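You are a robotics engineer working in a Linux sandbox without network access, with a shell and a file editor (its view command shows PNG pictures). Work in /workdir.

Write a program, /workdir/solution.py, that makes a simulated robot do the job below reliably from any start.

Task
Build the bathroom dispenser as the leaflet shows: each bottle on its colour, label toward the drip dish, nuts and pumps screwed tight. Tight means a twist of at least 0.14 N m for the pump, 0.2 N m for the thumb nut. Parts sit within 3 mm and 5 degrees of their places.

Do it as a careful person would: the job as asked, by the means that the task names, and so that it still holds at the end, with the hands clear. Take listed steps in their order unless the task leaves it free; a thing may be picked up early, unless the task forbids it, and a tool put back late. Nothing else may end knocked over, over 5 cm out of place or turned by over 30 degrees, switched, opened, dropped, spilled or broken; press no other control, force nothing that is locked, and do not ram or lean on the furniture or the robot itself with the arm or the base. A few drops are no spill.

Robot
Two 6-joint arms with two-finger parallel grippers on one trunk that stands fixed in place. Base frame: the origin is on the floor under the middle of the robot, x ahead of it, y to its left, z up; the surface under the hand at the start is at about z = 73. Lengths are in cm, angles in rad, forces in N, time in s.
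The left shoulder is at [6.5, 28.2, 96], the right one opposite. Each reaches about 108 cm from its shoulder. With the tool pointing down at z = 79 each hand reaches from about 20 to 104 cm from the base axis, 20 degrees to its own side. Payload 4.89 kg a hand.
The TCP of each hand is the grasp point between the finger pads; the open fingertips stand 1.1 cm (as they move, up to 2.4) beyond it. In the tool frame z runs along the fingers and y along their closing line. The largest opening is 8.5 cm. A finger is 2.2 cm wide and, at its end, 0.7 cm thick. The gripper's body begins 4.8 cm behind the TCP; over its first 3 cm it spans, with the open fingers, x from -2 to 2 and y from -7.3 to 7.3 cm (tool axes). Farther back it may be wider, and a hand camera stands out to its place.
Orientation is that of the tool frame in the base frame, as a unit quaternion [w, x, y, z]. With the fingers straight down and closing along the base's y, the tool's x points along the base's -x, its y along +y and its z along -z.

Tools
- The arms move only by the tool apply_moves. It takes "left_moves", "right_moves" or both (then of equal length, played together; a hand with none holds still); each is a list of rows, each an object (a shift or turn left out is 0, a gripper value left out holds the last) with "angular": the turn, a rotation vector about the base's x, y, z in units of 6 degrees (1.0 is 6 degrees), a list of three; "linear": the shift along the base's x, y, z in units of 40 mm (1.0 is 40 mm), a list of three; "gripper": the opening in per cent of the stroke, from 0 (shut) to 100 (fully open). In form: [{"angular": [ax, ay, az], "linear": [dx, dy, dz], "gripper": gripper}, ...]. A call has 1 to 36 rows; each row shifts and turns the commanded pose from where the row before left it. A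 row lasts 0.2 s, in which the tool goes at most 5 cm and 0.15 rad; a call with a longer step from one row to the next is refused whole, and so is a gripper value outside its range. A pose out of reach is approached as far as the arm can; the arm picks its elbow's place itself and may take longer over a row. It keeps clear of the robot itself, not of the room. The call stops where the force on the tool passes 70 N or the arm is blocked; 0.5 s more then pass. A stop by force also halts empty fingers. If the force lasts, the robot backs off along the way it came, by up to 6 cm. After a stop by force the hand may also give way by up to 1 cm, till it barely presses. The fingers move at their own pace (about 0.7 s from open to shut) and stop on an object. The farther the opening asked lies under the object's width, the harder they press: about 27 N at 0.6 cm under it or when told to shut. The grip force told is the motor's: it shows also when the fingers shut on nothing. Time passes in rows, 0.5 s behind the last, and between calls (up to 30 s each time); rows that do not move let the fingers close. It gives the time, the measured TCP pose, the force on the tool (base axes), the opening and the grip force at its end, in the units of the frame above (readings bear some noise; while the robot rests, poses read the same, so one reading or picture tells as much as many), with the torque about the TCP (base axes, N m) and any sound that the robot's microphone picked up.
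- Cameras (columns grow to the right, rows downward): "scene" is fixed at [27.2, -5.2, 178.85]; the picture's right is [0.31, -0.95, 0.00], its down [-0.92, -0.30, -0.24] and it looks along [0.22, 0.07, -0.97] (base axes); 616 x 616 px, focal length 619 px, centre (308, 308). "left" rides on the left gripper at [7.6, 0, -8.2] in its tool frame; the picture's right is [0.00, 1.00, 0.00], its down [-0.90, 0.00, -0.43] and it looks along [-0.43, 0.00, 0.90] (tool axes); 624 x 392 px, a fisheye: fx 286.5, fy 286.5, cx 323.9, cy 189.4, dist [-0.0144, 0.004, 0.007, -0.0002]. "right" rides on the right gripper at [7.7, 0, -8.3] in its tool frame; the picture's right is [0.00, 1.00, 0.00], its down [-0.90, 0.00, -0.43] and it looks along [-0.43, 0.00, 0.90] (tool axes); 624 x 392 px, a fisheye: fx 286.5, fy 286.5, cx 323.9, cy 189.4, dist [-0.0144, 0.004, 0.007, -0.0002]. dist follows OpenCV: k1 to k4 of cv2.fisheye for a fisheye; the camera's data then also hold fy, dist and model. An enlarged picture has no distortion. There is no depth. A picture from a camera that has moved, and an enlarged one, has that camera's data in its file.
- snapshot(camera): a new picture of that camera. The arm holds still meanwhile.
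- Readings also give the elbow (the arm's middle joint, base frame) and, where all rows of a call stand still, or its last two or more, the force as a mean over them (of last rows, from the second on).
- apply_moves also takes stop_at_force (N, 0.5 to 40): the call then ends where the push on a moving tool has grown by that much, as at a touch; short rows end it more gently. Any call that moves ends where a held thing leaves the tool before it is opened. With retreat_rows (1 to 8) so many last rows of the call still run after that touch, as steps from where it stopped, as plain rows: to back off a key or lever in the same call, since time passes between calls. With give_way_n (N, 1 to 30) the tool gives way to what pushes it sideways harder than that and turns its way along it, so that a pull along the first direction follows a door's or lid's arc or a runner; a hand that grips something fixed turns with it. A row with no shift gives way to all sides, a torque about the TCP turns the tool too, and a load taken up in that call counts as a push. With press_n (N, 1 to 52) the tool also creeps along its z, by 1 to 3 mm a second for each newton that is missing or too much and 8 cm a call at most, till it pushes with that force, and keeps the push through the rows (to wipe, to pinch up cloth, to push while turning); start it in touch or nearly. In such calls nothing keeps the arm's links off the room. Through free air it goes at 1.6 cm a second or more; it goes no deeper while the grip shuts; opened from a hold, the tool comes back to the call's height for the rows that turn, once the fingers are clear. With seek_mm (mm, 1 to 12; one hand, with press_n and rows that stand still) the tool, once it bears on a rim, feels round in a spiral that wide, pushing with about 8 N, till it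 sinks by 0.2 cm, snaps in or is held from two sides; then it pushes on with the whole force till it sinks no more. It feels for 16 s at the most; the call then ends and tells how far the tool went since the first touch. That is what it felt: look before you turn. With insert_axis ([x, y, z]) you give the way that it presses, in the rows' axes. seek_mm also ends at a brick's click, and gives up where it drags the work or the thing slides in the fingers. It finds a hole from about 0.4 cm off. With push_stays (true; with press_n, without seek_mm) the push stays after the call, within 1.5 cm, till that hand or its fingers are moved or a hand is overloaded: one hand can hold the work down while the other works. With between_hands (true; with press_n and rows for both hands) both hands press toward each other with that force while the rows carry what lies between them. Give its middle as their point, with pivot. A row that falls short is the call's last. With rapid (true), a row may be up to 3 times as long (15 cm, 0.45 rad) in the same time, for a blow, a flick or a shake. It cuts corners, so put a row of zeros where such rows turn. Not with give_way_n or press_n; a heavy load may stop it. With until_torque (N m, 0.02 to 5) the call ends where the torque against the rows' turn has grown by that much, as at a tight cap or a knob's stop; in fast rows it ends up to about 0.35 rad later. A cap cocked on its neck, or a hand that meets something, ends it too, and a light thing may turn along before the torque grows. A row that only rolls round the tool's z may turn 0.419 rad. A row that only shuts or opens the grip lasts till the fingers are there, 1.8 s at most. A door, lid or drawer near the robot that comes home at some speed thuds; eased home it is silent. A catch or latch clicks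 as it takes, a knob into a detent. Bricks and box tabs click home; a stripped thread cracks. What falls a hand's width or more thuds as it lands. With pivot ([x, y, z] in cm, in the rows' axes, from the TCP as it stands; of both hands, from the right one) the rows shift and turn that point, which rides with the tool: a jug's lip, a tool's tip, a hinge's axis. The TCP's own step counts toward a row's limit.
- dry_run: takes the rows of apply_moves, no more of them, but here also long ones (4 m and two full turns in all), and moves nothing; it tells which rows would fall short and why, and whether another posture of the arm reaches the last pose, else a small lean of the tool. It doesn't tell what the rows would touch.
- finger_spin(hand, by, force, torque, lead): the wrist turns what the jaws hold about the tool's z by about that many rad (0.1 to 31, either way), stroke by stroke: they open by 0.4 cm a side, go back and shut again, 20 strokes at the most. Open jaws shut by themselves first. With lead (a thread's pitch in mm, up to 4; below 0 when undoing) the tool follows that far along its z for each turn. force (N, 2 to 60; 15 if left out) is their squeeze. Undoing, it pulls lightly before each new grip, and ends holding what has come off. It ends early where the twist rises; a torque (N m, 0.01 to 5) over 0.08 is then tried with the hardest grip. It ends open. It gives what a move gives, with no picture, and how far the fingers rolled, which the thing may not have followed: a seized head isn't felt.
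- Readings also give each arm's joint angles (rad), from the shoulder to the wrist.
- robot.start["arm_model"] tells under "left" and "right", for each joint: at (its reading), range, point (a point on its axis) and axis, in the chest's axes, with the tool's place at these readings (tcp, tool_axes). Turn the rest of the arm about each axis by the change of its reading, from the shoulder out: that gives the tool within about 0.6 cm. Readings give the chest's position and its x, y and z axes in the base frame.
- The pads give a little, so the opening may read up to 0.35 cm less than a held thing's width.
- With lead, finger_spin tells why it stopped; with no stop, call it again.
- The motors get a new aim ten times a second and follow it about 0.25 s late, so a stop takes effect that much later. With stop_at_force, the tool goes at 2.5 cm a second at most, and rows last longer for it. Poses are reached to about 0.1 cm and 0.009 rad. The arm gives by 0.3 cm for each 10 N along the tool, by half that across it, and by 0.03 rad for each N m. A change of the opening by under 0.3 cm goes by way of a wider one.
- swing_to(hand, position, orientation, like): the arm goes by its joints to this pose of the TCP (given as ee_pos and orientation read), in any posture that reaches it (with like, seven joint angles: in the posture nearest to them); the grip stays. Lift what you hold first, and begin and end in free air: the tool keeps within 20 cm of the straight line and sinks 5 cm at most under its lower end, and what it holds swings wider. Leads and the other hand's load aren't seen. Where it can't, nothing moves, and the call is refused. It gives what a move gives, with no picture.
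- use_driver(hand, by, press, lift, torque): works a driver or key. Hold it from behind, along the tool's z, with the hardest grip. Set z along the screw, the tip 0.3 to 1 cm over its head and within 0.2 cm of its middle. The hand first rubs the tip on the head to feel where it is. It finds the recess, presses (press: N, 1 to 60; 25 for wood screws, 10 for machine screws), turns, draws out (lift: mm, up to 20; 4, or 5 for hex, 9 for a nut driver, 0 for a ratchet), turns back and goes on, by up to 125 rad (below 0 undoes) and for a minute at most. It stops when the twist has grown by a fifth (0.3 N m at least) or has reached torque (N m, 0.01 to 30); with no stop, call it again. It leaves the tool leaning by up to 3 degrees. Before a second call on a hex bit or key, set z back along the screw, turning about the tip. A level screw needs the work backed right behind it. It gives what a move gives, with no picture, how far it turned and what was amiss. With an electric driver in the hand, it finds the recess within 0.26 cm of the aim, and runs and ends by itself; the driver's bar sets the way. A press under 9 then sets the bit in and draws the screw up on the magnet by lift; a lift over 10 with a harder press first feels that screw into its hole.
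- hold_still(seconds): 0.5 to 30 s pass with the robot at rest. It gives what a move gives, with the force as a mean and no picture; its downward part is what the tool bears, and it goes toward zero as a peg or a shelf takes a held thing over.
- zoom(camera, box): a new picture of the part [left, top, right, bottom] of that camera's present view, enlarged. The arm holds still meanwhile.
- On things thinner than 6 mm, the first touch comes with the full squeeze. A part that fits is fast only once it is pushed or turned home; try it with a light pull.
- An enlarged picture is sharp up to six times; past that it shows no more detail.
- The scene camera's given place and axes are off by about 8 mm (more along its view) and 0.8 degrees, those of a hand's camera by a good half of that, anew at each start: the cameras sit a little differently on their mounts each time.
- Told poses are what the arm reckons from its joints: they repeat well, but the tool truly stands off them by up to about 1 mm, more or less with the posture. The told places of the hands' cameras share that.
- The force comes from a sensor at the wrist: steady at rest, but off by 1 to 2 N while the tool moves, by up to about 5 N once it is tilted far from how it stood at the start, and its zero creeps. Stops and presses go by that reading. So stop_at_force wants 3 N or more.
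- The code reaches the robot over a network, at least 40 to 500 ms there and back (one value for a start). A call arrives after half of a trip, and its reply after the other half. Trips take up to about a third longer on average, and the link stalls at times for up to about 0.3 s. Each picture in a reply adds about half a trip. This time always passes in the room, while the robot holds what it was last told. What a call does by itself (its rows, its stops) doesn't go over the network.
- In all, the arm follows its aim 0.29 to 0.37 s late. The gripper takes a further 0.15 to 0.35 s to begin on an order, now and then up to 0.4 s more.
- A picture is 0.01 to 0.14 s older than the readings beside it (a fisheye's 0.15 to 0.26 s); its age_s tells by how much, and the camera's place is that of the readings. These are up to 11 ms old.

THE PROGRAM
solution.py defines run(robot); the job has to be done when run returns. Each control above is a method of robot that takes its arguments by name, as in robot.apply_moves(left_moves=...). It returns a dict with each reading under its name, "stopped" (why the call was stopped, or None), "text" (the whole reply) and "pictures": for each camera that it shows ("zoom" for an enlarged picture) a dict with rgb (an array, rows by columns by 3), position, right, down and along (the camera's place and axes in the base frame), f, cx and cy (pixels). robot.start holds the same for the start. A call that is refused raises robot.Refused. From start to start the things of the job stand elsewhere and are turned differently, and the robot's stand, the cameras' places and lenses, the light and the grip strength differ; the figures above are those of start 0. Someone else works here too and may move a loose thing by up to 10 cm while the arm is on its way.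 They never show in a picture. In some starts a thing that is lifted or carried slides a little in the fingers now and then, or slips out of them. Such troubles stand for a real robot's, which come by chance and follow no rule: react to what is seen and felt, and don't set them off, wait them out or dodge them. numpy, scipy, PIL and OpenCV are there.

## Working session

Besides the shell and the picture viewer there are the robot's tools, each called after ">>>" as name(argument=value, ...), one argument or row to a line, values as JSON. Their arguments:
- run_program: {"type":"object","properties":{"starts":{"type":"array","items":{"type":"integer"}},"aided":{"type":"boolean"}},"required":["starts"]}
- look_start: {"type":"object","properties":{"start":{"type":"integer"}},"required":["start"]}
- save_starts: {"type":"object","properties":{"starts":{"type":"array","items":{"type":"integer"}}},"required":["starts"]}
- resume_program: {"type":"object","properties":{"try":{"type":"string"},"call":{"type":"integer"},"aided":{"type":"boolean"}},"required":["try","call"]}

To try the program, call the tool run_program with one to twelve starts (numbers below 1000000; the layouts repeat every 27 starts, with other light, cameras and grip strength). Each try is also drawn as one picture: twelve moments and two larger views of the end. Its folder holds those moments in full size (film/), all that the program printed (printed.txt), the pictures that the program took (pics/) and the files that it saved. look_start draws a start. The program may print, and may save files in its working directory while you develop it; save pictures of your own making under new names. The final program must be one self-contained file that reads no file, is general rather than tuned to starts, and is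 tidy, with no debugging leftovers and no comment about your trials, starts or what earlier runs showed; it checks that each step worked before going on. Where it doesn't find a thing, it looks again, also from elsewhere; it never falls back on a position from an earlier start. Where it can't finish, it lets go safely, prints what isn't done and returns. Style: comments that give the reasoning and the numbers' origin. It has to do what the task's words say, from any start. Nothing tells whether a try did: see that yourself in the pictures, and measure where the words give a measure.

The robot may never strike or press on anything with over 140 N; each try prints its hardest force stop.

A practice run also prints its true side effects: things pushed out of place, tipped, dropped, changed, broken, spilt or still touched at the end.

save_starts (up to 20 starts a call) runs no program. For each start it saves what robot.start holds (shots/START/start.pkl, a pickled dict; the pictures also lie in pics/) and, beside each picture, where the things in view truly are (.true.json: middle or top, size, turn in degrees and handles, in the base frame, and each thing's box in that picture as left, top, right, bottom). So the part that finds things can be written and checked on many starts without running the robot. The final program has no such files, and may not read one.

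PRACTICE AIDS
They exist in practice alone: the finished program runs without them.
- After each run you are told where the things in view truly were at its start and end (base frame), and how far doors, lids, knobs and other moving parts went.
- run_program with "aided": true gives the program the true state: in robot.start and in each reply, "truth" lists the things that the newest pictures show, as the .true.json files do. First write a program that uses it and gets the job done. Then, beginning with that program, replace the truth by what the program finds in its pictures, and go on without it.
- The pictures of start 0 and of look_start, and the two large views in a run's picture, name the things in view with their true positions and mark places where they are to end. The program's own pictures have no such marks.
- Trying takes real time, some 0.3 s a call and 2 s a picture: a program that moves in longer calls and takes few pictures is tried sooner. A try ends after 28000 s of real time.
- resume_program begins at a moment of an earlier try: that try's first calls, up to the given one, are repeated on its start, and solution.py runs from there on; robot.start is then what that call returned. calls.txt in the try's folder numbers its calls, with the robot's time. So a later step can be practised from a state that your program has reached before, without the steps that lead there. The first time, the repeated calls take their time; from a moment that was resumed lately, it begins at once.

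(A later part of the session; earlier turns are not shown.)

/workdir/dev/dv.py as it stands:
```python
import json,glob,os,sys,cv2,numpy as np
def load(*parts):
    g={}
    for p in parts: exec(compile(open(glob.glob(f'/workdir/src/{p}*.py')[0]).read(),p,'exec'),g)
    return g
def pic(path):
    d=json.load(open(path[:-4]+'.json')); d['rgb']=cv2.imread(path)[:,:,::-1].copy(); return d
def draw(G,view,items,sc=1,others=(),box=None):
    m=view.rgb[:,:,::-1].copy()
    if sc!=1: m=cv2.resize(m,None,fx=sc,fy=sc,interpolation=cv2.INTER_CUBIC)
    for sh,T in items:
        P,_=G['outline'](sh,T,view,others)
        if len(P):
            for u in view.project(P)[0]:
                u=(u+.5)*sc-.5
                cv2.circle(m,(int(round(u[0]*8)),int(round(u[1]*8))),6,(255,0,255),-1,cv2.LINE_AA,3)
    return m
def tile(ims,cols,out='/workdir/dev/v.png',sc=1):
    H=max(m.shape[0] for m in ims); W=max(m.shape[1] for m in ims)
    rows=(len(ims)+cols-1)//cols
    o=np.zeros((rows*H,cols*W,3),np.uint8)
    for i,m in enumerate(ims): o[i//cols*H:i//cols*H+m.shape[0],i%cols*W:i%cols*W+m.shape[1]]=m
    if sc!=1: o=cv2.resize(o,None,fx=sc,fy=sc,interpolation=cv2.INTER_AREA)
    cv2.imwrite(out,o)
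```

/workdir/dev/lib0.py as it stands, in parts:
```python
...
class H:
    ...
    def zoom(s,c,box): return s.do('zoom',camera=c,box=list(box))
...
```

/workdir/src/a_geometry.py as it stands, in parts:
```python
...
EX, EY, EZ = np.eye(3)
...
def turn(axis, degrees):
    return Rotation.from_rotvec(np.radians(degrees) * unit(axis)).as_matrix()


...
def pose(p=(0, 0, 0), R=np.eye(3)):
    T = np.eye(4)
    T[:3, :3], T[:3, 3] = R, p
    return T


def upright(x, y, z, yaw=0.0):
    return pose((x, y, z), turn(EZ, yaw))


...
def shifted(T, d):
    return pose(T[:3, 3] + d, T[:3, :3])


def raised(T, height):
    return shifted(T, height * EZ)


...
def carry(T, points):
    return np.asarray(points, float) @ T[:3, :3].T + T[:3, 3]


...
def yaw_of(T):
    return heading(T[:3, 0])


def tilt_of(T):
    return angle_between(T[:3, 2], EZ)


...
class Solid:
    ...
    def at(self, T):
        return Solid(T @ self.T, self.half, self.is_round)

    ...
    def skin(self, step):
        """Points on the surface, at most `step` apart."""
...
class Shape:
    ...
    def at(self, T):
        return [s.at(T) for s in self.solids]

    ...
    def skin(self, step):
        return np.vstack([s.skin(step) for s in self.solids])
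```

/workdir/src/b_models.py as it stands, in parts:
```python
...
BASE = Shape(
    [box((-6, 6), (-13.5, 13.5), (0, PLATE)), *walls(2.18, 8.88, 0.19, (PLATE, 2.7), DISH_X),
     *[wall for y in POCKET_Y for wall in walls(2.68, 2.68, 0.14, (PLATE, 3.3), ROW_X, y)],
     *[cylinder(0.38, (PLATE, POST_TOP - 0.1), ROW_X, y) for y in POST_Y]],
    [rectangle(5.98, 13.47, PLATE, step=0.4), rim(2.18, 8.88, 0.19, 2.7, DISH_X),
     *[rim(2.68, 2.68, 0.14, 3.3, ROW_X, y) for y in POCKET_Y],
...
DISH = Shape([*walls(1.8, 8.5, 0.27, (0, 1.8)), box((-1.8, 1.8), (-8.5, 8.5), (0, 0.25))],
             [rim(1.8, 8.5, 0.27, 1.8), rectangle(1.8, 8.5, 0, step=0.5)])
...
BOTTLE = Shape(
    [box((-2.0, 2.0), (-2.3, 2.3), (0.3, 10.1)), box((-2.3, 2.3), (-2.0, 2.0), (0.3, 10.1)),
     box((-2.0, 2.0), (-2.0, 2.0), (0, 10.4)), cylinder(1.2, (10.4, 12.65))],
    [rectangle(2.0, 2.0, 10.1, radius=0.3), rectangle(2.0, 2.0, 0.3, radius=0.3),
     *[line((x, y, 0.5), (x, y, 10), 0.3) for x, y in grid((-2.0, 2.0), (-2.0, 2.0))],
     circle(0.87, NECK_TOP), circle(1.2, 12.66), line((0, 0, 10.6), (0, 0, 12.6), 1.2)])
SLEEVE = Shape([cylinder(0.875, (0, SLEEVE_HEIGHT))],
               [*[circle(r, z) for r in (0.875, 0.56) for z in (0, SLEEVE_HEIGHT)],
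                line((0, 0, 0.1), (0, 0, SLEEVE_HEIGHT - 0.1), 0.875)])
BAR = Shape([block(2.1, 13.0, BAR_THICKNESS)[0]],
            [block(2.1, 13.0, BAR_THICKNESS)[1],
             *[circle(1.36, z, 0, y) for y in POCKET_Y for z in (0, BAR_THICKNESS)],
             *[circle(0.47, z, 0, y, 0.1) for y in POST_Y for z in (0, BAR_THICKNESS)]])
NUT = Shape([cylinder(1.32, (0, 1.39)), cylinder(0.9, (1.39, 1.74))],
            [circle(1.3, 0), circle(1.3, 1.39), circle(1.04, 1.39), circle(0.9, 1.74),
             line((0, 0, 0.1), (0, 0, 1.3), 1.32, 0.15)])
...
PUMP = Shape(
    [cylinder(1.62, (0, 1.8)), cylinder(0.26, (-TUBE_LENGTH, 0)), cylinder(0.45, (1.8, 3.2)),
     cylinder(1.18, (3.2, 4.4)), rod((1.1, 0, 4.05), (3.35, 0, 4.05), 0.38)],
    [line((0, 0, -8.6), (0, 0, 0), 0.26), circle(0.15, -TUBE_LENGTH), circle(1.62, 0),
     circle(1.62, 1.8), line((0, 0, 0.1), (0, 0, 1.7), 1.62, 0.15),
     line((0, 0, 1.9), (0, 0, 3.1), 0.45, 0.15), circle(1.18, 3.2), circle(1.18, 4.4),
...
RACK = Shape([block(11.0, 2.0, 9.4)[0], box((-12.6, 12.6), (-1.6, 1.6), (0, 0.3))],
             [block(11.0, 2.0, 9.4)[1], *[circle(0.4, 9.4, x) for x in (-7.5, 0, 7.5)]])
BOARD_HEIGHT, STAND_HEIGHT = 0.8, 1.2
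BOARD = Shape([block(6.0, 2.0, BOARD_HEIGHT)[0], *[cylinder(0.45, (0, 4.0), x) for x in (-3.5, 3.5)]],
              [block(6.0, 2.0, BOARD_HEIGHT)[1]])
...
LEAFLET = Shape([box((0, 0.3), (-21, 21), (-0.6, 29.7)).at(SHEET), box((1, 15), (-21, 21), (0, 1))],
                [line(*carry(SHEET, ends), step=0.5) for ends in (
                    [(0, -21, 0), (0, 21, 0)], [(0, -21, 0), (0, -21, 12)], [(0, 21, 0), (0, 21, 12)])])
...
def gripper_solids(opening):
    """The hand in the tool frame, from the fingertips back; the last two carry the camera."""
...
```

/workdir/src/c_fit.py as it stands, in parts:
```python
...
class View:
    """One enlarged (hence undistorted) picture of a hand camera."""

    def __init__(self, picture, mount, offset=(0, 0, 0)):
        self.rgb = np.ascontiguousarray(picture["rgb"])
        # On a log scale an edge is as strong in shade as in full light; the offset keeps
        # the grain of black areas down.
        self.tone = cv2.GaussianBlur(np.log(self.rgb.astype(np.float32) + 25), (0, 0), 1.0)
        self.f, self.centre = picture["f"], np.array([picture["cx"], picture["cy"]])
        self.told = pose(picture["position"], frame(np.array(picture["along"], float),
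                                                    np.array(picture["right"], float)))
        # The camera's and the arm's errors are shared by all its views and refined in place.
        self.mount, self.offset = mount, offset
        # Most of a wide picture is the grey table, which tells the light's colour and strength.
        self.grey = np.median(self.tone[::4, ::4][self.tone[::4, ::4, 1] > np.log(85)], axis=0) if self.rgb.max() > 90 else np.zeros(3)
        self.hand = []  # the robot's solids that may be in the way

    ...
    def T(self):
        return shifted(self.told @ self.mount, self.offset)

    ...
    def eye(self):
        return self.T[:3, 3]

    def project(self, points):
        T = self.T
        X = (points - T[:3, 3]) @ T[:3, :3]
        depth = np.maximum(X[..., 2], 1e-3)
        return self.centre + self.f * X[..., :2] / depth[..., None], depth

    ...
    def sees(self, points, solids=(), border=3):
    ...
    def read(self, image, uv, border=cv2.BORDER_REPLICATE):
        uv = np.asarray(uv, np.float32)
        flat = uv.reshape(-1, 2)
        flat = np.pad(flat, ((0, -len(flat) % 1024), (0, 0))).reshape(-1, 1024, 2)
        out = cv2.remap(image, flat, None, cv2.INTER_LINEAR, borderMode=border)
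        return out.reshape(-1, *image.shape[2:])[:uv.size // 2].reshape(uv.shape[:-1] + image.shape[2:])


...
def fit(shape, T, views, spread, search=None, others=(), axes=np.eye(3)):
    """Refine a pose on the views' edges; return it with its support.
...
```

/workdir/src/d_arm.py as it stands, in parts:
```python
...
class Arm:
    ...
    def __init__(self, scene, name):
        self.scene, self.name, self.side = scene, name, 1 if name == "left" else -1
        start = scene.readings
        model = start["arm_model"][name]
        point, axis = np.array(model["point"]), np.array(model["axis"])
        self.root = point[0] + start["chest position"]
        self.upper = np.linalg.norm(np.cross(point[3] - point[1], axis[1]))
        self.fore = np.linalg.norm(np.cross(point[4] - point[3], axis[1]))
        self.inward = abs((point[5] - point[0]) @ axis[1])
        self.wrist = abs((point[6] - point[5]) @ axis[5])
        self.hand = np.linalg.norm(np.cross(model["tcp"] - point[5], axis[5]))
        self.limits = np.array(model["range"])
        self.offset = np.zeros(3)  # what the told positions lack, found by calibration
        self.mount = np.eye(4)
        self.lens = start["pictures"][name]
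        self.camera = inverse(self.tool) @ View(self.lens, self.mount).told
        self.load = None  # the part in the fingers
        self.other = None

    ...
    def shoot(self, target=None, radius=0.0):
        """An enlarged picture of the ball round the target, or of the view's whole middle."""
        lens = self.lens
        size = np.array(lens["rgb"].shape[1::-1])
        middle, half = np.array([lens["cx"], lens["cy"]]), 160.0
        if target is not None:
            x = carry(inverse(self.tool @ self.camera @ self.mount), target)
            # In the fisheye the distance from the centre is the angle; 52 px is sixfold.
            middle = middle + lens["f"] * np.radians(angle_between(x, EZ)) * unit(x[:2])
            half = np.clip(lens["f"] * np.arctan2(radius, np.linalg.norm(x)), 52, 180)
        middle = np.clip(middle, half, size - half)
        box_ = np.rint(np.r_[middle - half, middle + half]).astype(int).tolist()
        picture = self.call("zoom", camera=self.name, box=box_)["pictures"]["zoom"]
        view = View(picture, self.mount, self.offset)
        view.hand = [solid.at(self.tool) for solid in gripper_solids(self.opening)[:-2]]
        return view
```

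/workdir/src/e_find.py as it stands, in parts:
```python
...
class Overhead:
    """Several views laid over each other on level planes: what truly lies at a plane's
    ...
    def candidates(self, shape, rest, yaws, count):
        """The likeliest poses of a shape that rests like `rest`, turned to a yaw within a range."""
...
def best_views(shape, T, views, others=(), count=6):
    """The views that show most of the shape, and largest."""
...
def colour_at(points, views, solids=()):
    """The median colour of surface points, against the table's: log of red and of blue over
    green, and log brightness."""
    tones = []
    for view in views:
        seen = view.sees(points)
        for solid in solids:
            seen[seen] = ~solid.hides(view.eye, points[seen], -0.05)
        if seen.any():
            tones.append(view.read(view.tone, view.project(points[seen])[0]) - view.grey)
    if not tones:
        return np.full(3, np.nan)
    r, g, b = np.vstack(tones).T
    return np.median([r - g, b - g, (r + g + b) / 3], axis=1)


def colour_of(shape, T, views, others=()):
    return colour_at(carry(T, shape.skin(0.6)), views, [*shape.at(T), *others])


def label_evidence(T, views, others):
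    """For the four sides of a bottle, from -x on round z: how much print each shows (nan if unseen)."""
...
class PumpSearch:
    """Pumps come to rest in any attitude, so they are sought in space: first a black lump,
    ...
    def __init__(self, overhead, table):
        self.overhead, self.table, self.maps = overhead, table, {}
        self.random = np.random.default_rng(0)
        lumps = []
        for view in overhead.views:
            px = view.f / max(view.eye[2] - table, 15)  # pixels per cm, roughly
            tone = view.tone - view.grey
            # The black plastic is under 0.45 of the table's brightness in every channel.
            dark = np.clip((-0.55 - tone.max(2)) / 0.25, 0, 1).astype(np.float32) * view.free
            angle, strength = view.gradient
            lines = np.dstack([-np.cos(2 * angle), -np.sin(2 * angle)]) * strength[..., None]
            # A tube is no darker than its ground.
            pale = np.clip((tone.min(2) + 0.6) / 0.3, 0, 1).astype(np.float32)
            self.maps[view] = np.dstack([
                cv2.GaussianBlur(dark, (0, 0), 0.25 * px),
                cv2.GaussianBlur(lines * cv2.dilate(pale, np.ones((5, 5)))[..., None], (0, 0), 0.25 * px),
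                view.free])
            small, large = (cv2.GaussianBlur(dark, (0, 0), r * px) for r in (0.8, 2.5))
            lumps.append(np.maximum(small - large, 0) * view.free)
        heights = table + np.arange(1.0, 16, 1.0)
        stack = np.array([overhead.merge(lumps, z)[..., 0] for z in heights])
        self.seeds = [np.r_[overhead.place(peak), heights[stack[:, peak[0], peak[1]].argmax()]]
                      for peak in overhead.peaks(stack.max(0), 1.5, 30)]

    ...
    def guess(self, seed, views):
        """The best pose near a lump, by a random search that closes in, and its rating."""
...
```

```bash
cd /workdir; python3 - <<'E'
p='/workdir/src/c_fit.py'; s=open(p).read()
s=s.replace('def __init__(self, picture, mount, offset=(0, 0, 0)):','def __init__(self, picture, arm):')
a=s.index("        # The camera's and the arm's errors"); b=s.index("        self.hand = []")
s=s[:a]+"        self.arm = arm  # it holds the calibration, which so reaches earlier views too\n"+s[b:]
s=s.replace('shifted(self.told @ self.mount, self.offset)','shifted(self.told @ self.arm.mount, self.arm.offset)')
open(p,'w').write(s)
p='/workdir/src/d_arm.py'; s=open(p).read()
s=s.replace("View(self.lens, self.mount).told","View(self.lens, self).told").replace("View(picture, self.mount, self.offset)","View(picture, self)")
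s=s.replace('''        self.offset = np.zeros(3)  # what the told positions lack, found by calibration
        self.mount = np.eye(4)
''','''        # Calibration finds what the told positions lack, how the camera sits on its mount,
        # and the tone in which it shows the table.
        self.offset, self.mount, self.grey = np.zeros(3), np.eye(4), np.zeros(3)
''')
open(p,'w').write(s)
p='/workdir/src/e_find.py'; s=open(p).read()
s=s.replace("view.grey","view.arm.grey")
open(p,'w').write(s)
E
cat > src/f_scene.py <<'E'


# ----------------------------------------------------------------------------
# What is on the table
# ----------------------------------------------------------------------------
class Kind:
    """A sort of thing: its model, how many there are, how it may rest, and its colour.

    Each rest is (pose over the table, range of yaws that look different), the usual one first.
    `colours` has the least and the most of each value of colour_at.
    """

    def __init__(self, name, shape, count, rests, colours, support):
        self.name, self.shape, self.count, self.rests = name, shape, count, rests
        self.colours, self.support = np.array(colours, float).T, support

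    def looks_like(self, colour):
        return bool(((self.colours[0] <= colour) & (colour <= self.colours[1])).all())


def lying(axis, height):
    return pose((0, 0, height), turn(axis, 90))


ANY = ((-9, 9),) * 3
KINDS = {kind.name: kind for kind in (
    Kind("leaflet", LEAFLET, 1, [(pose(), (-30, 30))], ANY, 0.4),
    Kind("rack", RACK, 1, [(pose(), (0, 180))], ANY, 0.4),
    Kind("board", BOARD, 1, [(pose(), (0, 180))], ANY, 0.4),
    Kind("bar", BAR, 1, [(upright(0, 0, STAND_HEIGHT), (-90, 90)), (pose(), (-90, 90))], ANY, 0.4),
    Kind("bottle", BOTTLE, 3, [(pose(), (0, 90)), (lying(EY, 2.3), (0, 360))], ANY, 0.4),
    Kind("sleeve", SLEEVE, 2, [(upright(0, 0, BOARD_HEIGHT), (0, 0)), (lying(EY, 0.875), (0, 180))], ANY, 0.4),
    Kind("dish", DISH, 1, [(pose(), (0, 180))], ANY, 0.4),
    Kind("pump", PUMP, 3, [], ANY, 0.4),
    Kind("nut", NUT, 2, [(pose(), (0, 0)), (lying(EY, 1.32), (0, 360))], ANY, 0.4))}
E
cat > dev/o2.py <<'E'
import sys,time,pickle; sys.path.insert(0,'/workdir/dev')
from dv import *
G=load('a_','b_','c_','d_','e_','f_'); globals().update({k:v for k,v in G.items() if not k.startswith('__')})
class Rig: pass
def loadrun(d):
    log,truth,start=pickle.load(open(d+'/log.pkl','rb')); base,M=pickle.load(open(d+'/cal.pkl','rb'))
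    A={}
    for a in M: A[a]=Rig(); A[a].mount,A[a].offset=M[a]
    V=[]
    for l,f in zip(log,sorted(glob.glob(d+'/pics/*zoom.png'))):
        v=View(pic(f),A[l['arm']]); v.hand=[s.at(l['tool']) for s in gripper_solids(l['opening'])[:-2]]; v.tag=l['tag']; V.append(v)
    for a in A.values():
        t=np.vstack([v.tone[::8,::8].reshape(-1,3) for v in V if v.arm is a]); t=t[t[:,1]>np.percentile(t[:,1],45)]; a.grey=np.median(t,0); print(np.exp(a.grey)-25)
    return V,base,truth
np.set_printoptions(precision=2,suppress=True,linewidth=200)
def near(truth,name,shape,T):
    P=carry(T,shape.skin(1)); c=(P.min(0)+P.max(0))/2
    L=[(np.linalg.norm(c-t['centre']),t) for t in truth if name in t['name']]
    if not L: return ''
    d,t=min(L,key=lambda x:x[0]); return f"{'**' if d<2 else '  '} {d:.2f} {t['name']} {t['yaw']} {t['tilt']}"
if __name__=='__main__':
  for d in sys.argv[1:]:
    V,base,truth=loadrun(d); t=time.time(); V=[v for v in V if v.tag!='watch']
    b=base[:3,3]; o=Overhead(V,b+(-26,-52,0),b+(34,48,0)); print('overhead',time.time()-t)
    others=BASE.at(base); items=[(BASE,base)]
    for k in KINDS.values():
        if k.name=='pump':
            ps=PumpSearch(o,b[2]); print('seeds',time.time()-t); C=[]
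            for sd in ps.seeds:
                vs=[v for v in V if v.sees(sd[None]+(0,0,.5),others)[0]]
                vs=sorted(vs,key=lambda v:np.linalg.norm(v.eye-sd))[:7]
                if len(vs)>1: C.append((*ps.guess(sd,vs),sd))
            print('guess',time.time()-t); R=[]
            for T,r,sd in sorted(C,key=lambda c:-c[1])[:7]:
                vs=best_views(PUMP,T,V,others)
                T,s=fit(PUMP,T,vs,(4,4,15,.4,.4,.5),(2,2,0,.2,.2,.4),others,T[:3,:3]); R.append((T,s)); print('   r %.2f'%r,[i for i,x in enumerate(ps.seeds) if x is sd],'tilt %.0f'%tilt_of(T))
        else:
            R=[]
            for T in o.candidates(k.shape,raised(k.rests[0][0],b[2]),k.rests[0][1],k.count+3):
                vs=best_views(k.shape,T,V,others)
                R.append(fit(k.shape,T,vs,(.01,.01,3,.3,.3,.05),(0,0,1.5,.25,.25,0),others))
        for T,s in R:
            vs=best_views(k.shape,T,V,others)
            print(k.name,T[:3,3],'%.0f'%yaw_of(T),'s %.2f'%s,len(vs),colour_of(k.shape,T,vs,others),near(truth,k.name,k.shape,T),label_evidence(T,V,others)*100 if k.name=='bottle' else '','t%.1f'%(time.time()-t))
        for T,s in (R if k.name=='pump' else sorted(R,key=lambda r:-r[1]))[:k.count]: others+=k.shape.at(T); items.append((k.shape,T))
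    tile([draw(G,v,items) for v in V if v.tag=='survey'],4,sc=.75)
E
python3 dev/o2.py runs/015_start1
```

```text
[160.12 158.95 128.17]
[163.84 159.51 128.48]
overhead 0.8010048866271973
leaflet [84.63  0.16 73.04] -5 s 0.92 6 [ 0.02 -0.05  0.  ]    2.21 leaflet -95.0 0  t3.7
leaflet [54.59  7.96 72.99] 2 s 0.19 6 [ 0.01 -0.04 -0.23]    33.44 leaflet -95.0 0  t3.8
leaflet [84.94  3.4  73.02] -5 s 0.83 6 [ 0.02 -0.06 -0.  ]    3.91 leaflet -95.0 0  t3.9
leaflet [54.48 -4.11 72.93] 0 s 0.34 6 [ 0.   -0.04 -0.3 ]    32.49 leaflet -95.0 0  t4.1
rack [ 60.02 -29.52  72.98] -180 s 0.82 6 [ 0.11 -0.09 -0.32]   t5.1
rack [ 63.19 -29.52  72.99] 0 s 0.51 6 [ 0.11 -0.11 -0.3 ]   t5.2
rack [ 52.5  -29.53  72.99] -180 s 0.53 6 [ 0.09 -0.06 -0.28]   t5.2
rack [ 54.51 -29.52  73.  ] -180 s 0.52 6 [ 0.1  -0.09 -0.29]   t5.3
board [76.82  7.93 73.05] 86 s 0.59 6 [ 0.02 -0.06  0.  ]   t5.7
board [57.4   4.19 72.99] 92 s 0.00 0 [nan nan nan]   t5.7
board [76.51  3.22 73.01] 86 s 0.58 6 [ 0.02 -0.05 -0.01]   t5.8
board [57.6  -1.21 72.99] 92 s 0.00 0 [nan nan nan]   t5.8
bar [47.01  0.97 74.12] 0 s 0.74 6 [ 0.11 -0.38 -0.32] ** 0.08 lock bar -90.0 0  t7.1
bar [47.02 -5.03 74.11] 0 s 0.49 6 [ 0.09 -0.26 -0.23]    6.03 lock bar -90.0 0  t7.2
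bar [47.    6.97 74.12] 0 s 0.52 6 [ 0.09 -0.27 -0.36]    5.97 lock bar -90.0 0  t7.2
bar [ 47.   -11.04  74.09] -0 s 0.34 6 [-0.02 -0.08 -0.17]    12.04 lock bar -90.0 0  t7.3
bottle [48.83 21.15 72.94] 53 s 0.61 6 [ 0.3  -0.31 -0.34] ** 0.16 shower gel bottle -37.0 0 [5.03 0.68  nan  nan] t8.1
bottle [60.1  23.39 72.95] 3 s 0.57 6 [ 0.04 -0.13 -0.15] ** 0.13 conditioner bottle 3.0 0 [0.55 2.68  nan 0.38] t8.1
bottle [76.11 28.7  72.98] 22 s 0.63 4 [-0.25 -0.25 -0.5 ] ** 0.10 shampoo bottle 21.0 0 [0.59 4.9   nan  nan] t8.2
bottle [47.39 46.71 72.99] 91 s 0.33 1 [ 0.01 -0.03 -0.09]    25.55 shower gel bottle -37.0 0 [nan nan nan nan] t8.2
bottle [ 67.72 -44.81  72.98] 90 s 0.20 2 [-0.04  0.14  0.06]    68.64 conditioner bottle 3.0 0 [ nan  nan  nan 4.49] t8.2
bottle [ 45.31 -28.2   73.  ] 7 s 0.17 4 [-0.06  0.16 -0.03]    49.53 shower gel bottle -37.0 0 [ nan  nan  nan 4.61] t8.3
sleeve [ 72.01 -19.49  73.79] -0 s 0.67 6 [ 0.28 -0.27 -0.73] ** 0.04 teak sleeve 90.0 0  t8.7
sleeve [ 65.01 -19.49  73.8 ] -0 s 0.76 6 [ 0.27 -0.23 -0.67] ** 0.05 teak sleeve 90.0 0  t8.7
sleeve [49.   21.39 73.79] 0 s 0.00 0 [nan nan nan]    43.90 teak sleeve 90.0 0  t8.7
sleeve [60.4  23.59 73.79] 0 s 0.00 0 [nan nan nan]    43.33 teak sleeve 90.0 0  t8.7
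sleeve [76.4  28.59 73.79] 0 s 0.00 0 [nan nan nan]    48.29 teak sleeve 90.0 0  t8.7
dish [76.63  5.44 73.04] 176 s 0.84 6 [ 0.02 -0.05 -0.03] ** 0.06 drip dish -94.0 0  t9.4
dish [57.4   0.99 72.99] 0 s 0.00 0 [nan nan nan]    19.70 drip dish -94.0 0  t9.4
dish [57.35  5.94 72.99] 2 s 0.00 0 [nan nan nan]    19.26 drip dish -94.0 0  t9.4
dish [47.78 -3.56 72.94] 180 s 0.34 6 [-0.01  0.03 -0.25]    30.18 drip dish -94.0 0  t9.5
seeds 11.366163730621338
guess 12.29427695274353
   r 0.83 [2] tilt 92
   r 0.64 [8] tilt 92
   r 0.62 [7] tilt 92
   r 0.60 [1] tilt 87
   r 0.57 [18] tilt 90
   r 0.56 [16] tilt 94
   r 0.54 [24] tilt 91
pump [ 80.51 -10.17  74.64] 23 s 0.66 6 [ 0.01 -0.02 -0.79] ** 1.50 pump -158.0 92  t13.8
pump [ 58.48 -38.16  72.83] 92 s 0.29 5 [-0.    0.07 -0.95]    12.71 pump 92.0 150  t13.8
pump [ 56.1  -38.1   72.93] 87 s 0.29 5 [-0.01  0.07 -0.95]    18.30 pump 92.0 150  t13.8
pump [ 77.58 -25.57  75.33] 24 s 0.32 6 [-0.01  0.05 -0.78] ** 1.56 pump -169.0 90  t13.9
pump [ 38.22 -30.02  72.73] 179 s 0.31 5 [-0.04  0.13 -1.41]    37.19 pump 92.0 150  t13.9
pump [ 38.04 -16.78  72.36] 60 s 0.33 6 [-0.04  0.12 -1.22]    41.36 pump 92.0 150  t13.9
pump [ 38.05 -23.99  72.51] 132 s 0.30 6 [-0.04  0.14 -1.36]    37.29 pump 92.0 150  t14.0
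nut [39.15 10.35 72.99] -2 s 0.73 6 [ 0.15 -0.44 -0.51] ** 0.15 thumb nut 63.0 0  t14.3
nut [ 44.07 -32.43  72.94] -1 s 0.65 5 [ 0.03 -0.21 -0.38] ** 0.22 thumb nut -75.0 0  t14.3
nut [46.8   0.99 72.99] 0 s 0.00 0 [nan nan nan]    12.13 thumb nut 63.0 0  t14.3
nut [47.   -5.01 72.99] 0 s 0.00 0 [nan nan nan]    17.29 thumb nut 63.0 0  t14.4
nut [46.8   6.99 72.99] 0 s 0.00 0 [nan nan nan]    8.37 thumb nut 63.0 0  t14.4
```

View /workdir/dev/v.png

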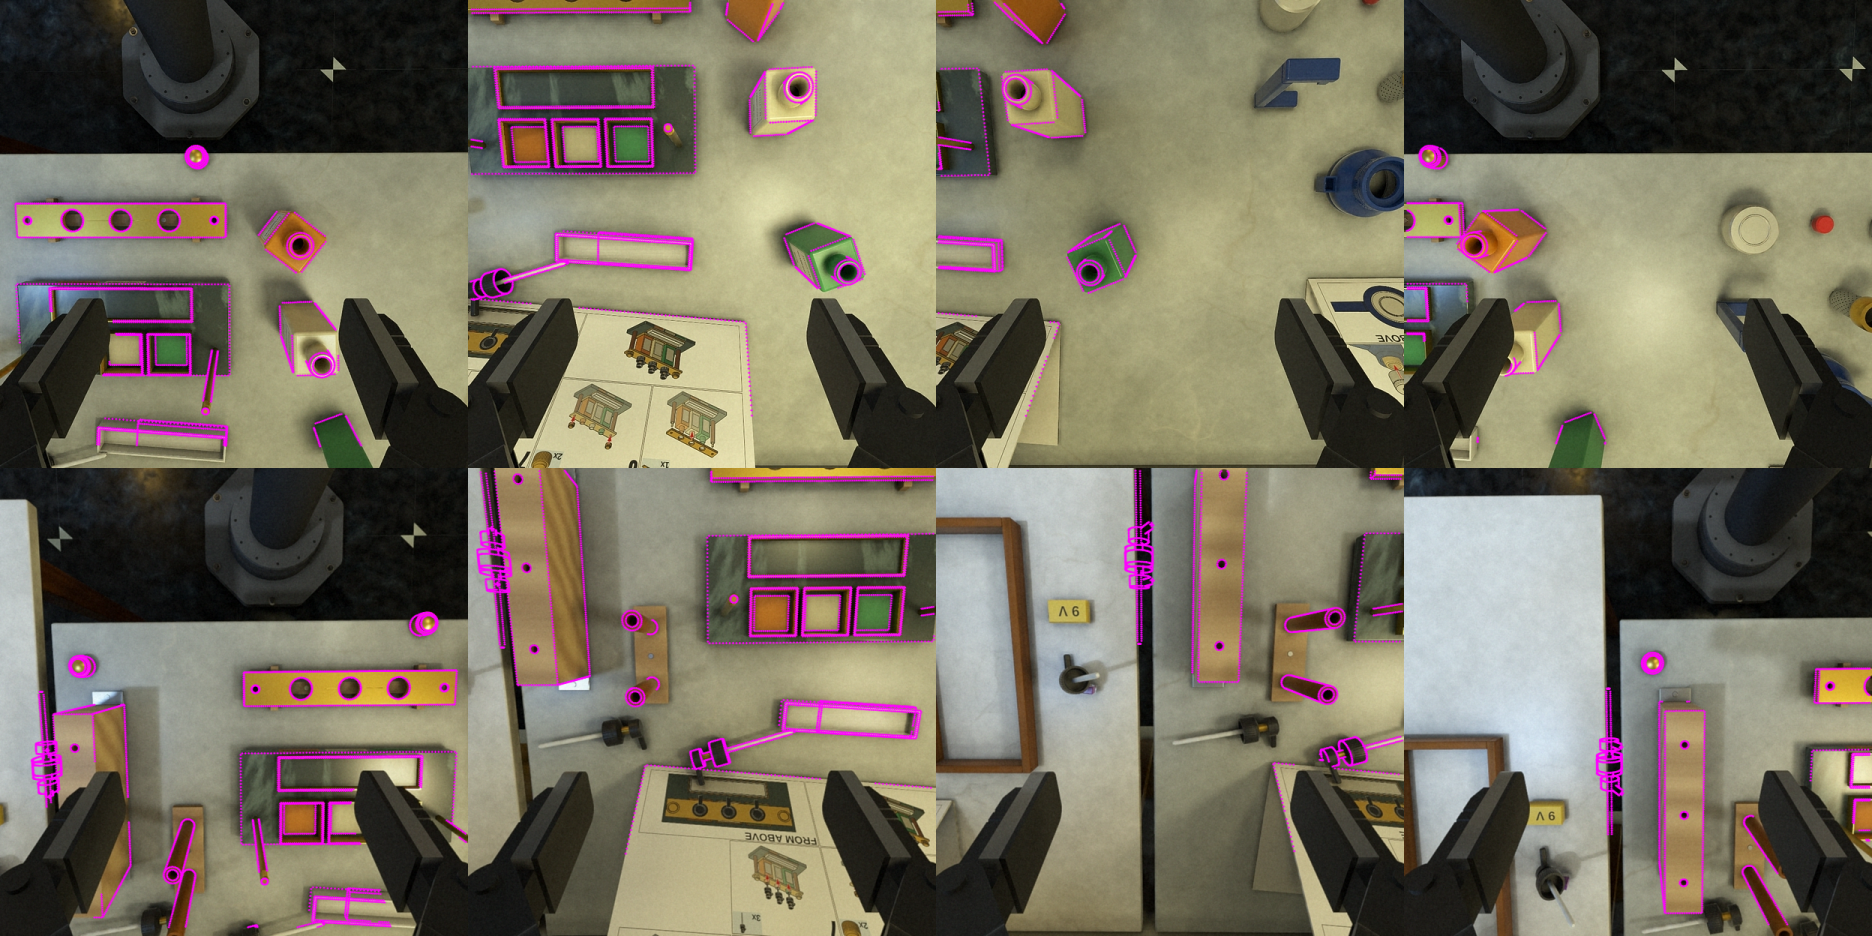

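```bash
cd /workdir; python3 - <<'E'
p='/workdir/src/e_find.py'; s=open(p).read()
a=s.index("            # A tube is no darker"); b=s.index("            small, large")
s=s[:a]+'''            # A tube is a narrow streak, paler than the ground on both its sides.
            width = 2 * int(0.5 * px) + 1
            streak = cv2.morphologyEx(tone.min(2), cv2.MORPH_TOPHAT,
                                      cv2.getStructuringElement(cv2.MORPH_ELLIPSE, (width, width)))
            streak = cv2.dilate(np.clip(streak / 0.1 - 0.3, 0, 1) * (1 - dark), np.ones((5, 5)))
            self.maps[view] = np.dstack([
                cv2.GaussianBlur(dark, (0, 0), 0.25 * px),
                cv2.GaussianBlur(lines * streak[..., None], (0, 0), 0.25 * px),
                view.free]).astype(np.float32)
'''+s[b:]
open(p,'w').write(s)
p='/workdir/src/f_scene.py'; s=open(p).read()
s=s.replace('''    Kind("board", BOARD, 1, [(pose(), (0, 180))], ANY, 0.4),\n''','')
open(p,'w').write(s)
E
cat > dev/o3.py <<'E'
from o2 import *
d=sys.argv[1]
V,base,truth=loadrun(d); t=time.time(); V=[v for v in V if v.tag!='watch']
b=base[:3,3]; o=Overhead(V,b+(-26,-52,0),b+(34,48,0)); others=BASE.at(base)
ps=PumpSearch(o,b[2]); ims=[]
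for t in truth:
    if t['name']=='pump':
        c=np.array(t['centre']); i=np.argmin([np.linalg.norm(s-c) for s in ps.seeds]); sd=ps.seeds[i]; print(t['centre'],t['tilt'],i,sd)
        vs=sorted([v for v in V if v.sees(sd[None]+(0,0,.5),others)[0]],key=lambda v:np.linalg.norm(v.eye-sd))[:7]
        for k in range(3):
            T,r=ps.guess(sd,vs); print('  ',T[:3,3],T[:3,2],T[:3,0],r,len(vs))
        for v in vs[:3]:
            u=v.project(sd[None])[0][0].astype(int)+130
            crop=lambda m: cv2.resize(np.pad(m,((130,130),(130,130),(0,0)))[u[1]-130:u[1]+130,u[0]-130:u[0]+130],None,fx=1.2,fy=1.2)
            m=ps.maps[v]; ims+=[crop(draw(G,v,[(PUMP,T)])),crop((np.clip(np.dstack([m[...,0],2.5*np.hypot(m[...,1],m[...,2]),0*m[...,0]]),0,1)*255).astype(np.uint8))]
tile(ims,6)
E
python3 dev/o3.py runs/015_start1
```

```text
[160.12 158.95 128.17]
[163.84 159.51 128.48]
[70.2, -44.1, 79.2] 150 3 [ 72.4  -46.41  73.99]
   [ 72.08 -45.54  75.61] [ 0.17 -0.47 -0.87] [-0.98 -0.11 -0.14] 0.2318120570175996 2
   [ 72.1  -45.58  75.55] [ 0.17 -0.47 -0.86] [-0.98 -0.11 -0.13] 0.22953458073089736 2
   [ 72.08 -45.68  75.53] [ 0.16 -0.46 -0.87] [-0.99 -0.12 -0.12] 0.22039583993791897 2
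[80.5, -7.9, 75.2] 92 2 [ 80.4  -11.61  73.99]
   [ 80.19 -10.43  74.94] [ 0.29 -0.95 -0.09] [ 0.14  0.14 -0.98] 0.8183547549725428 7
   [ 80.1  -10.31  74.94] [ 0.31 -0.94 -0.13] [0.86 0.21 0.47] 0.812352153653289 7
   [ 80.18 -10.48  75.06] [ 0.31 -0.95 -0.1 ] [ 0.12  0.15 -0.98] 0.8230559630298865 7
[79.4, -27.3, 74.4] 90 1 [ 77.8  -24.41  73.99]
   [ 77.9  -25.84  74.85] [-0.27  0.96  0.06] [ 0.33  0.15 -0.93] 0.5569318466201033 7
   [ 77.78 -25.7   75.02] [-0.27  0.96  0.06] [ 0.34  0.15 -0.93] 0.5611929405880419 7
   [ 77.85 -25.55  74.7 ] [-0.26  0.97  0.03] [-0.2  -0.08  0.98] 0.5789793768564345 7
```

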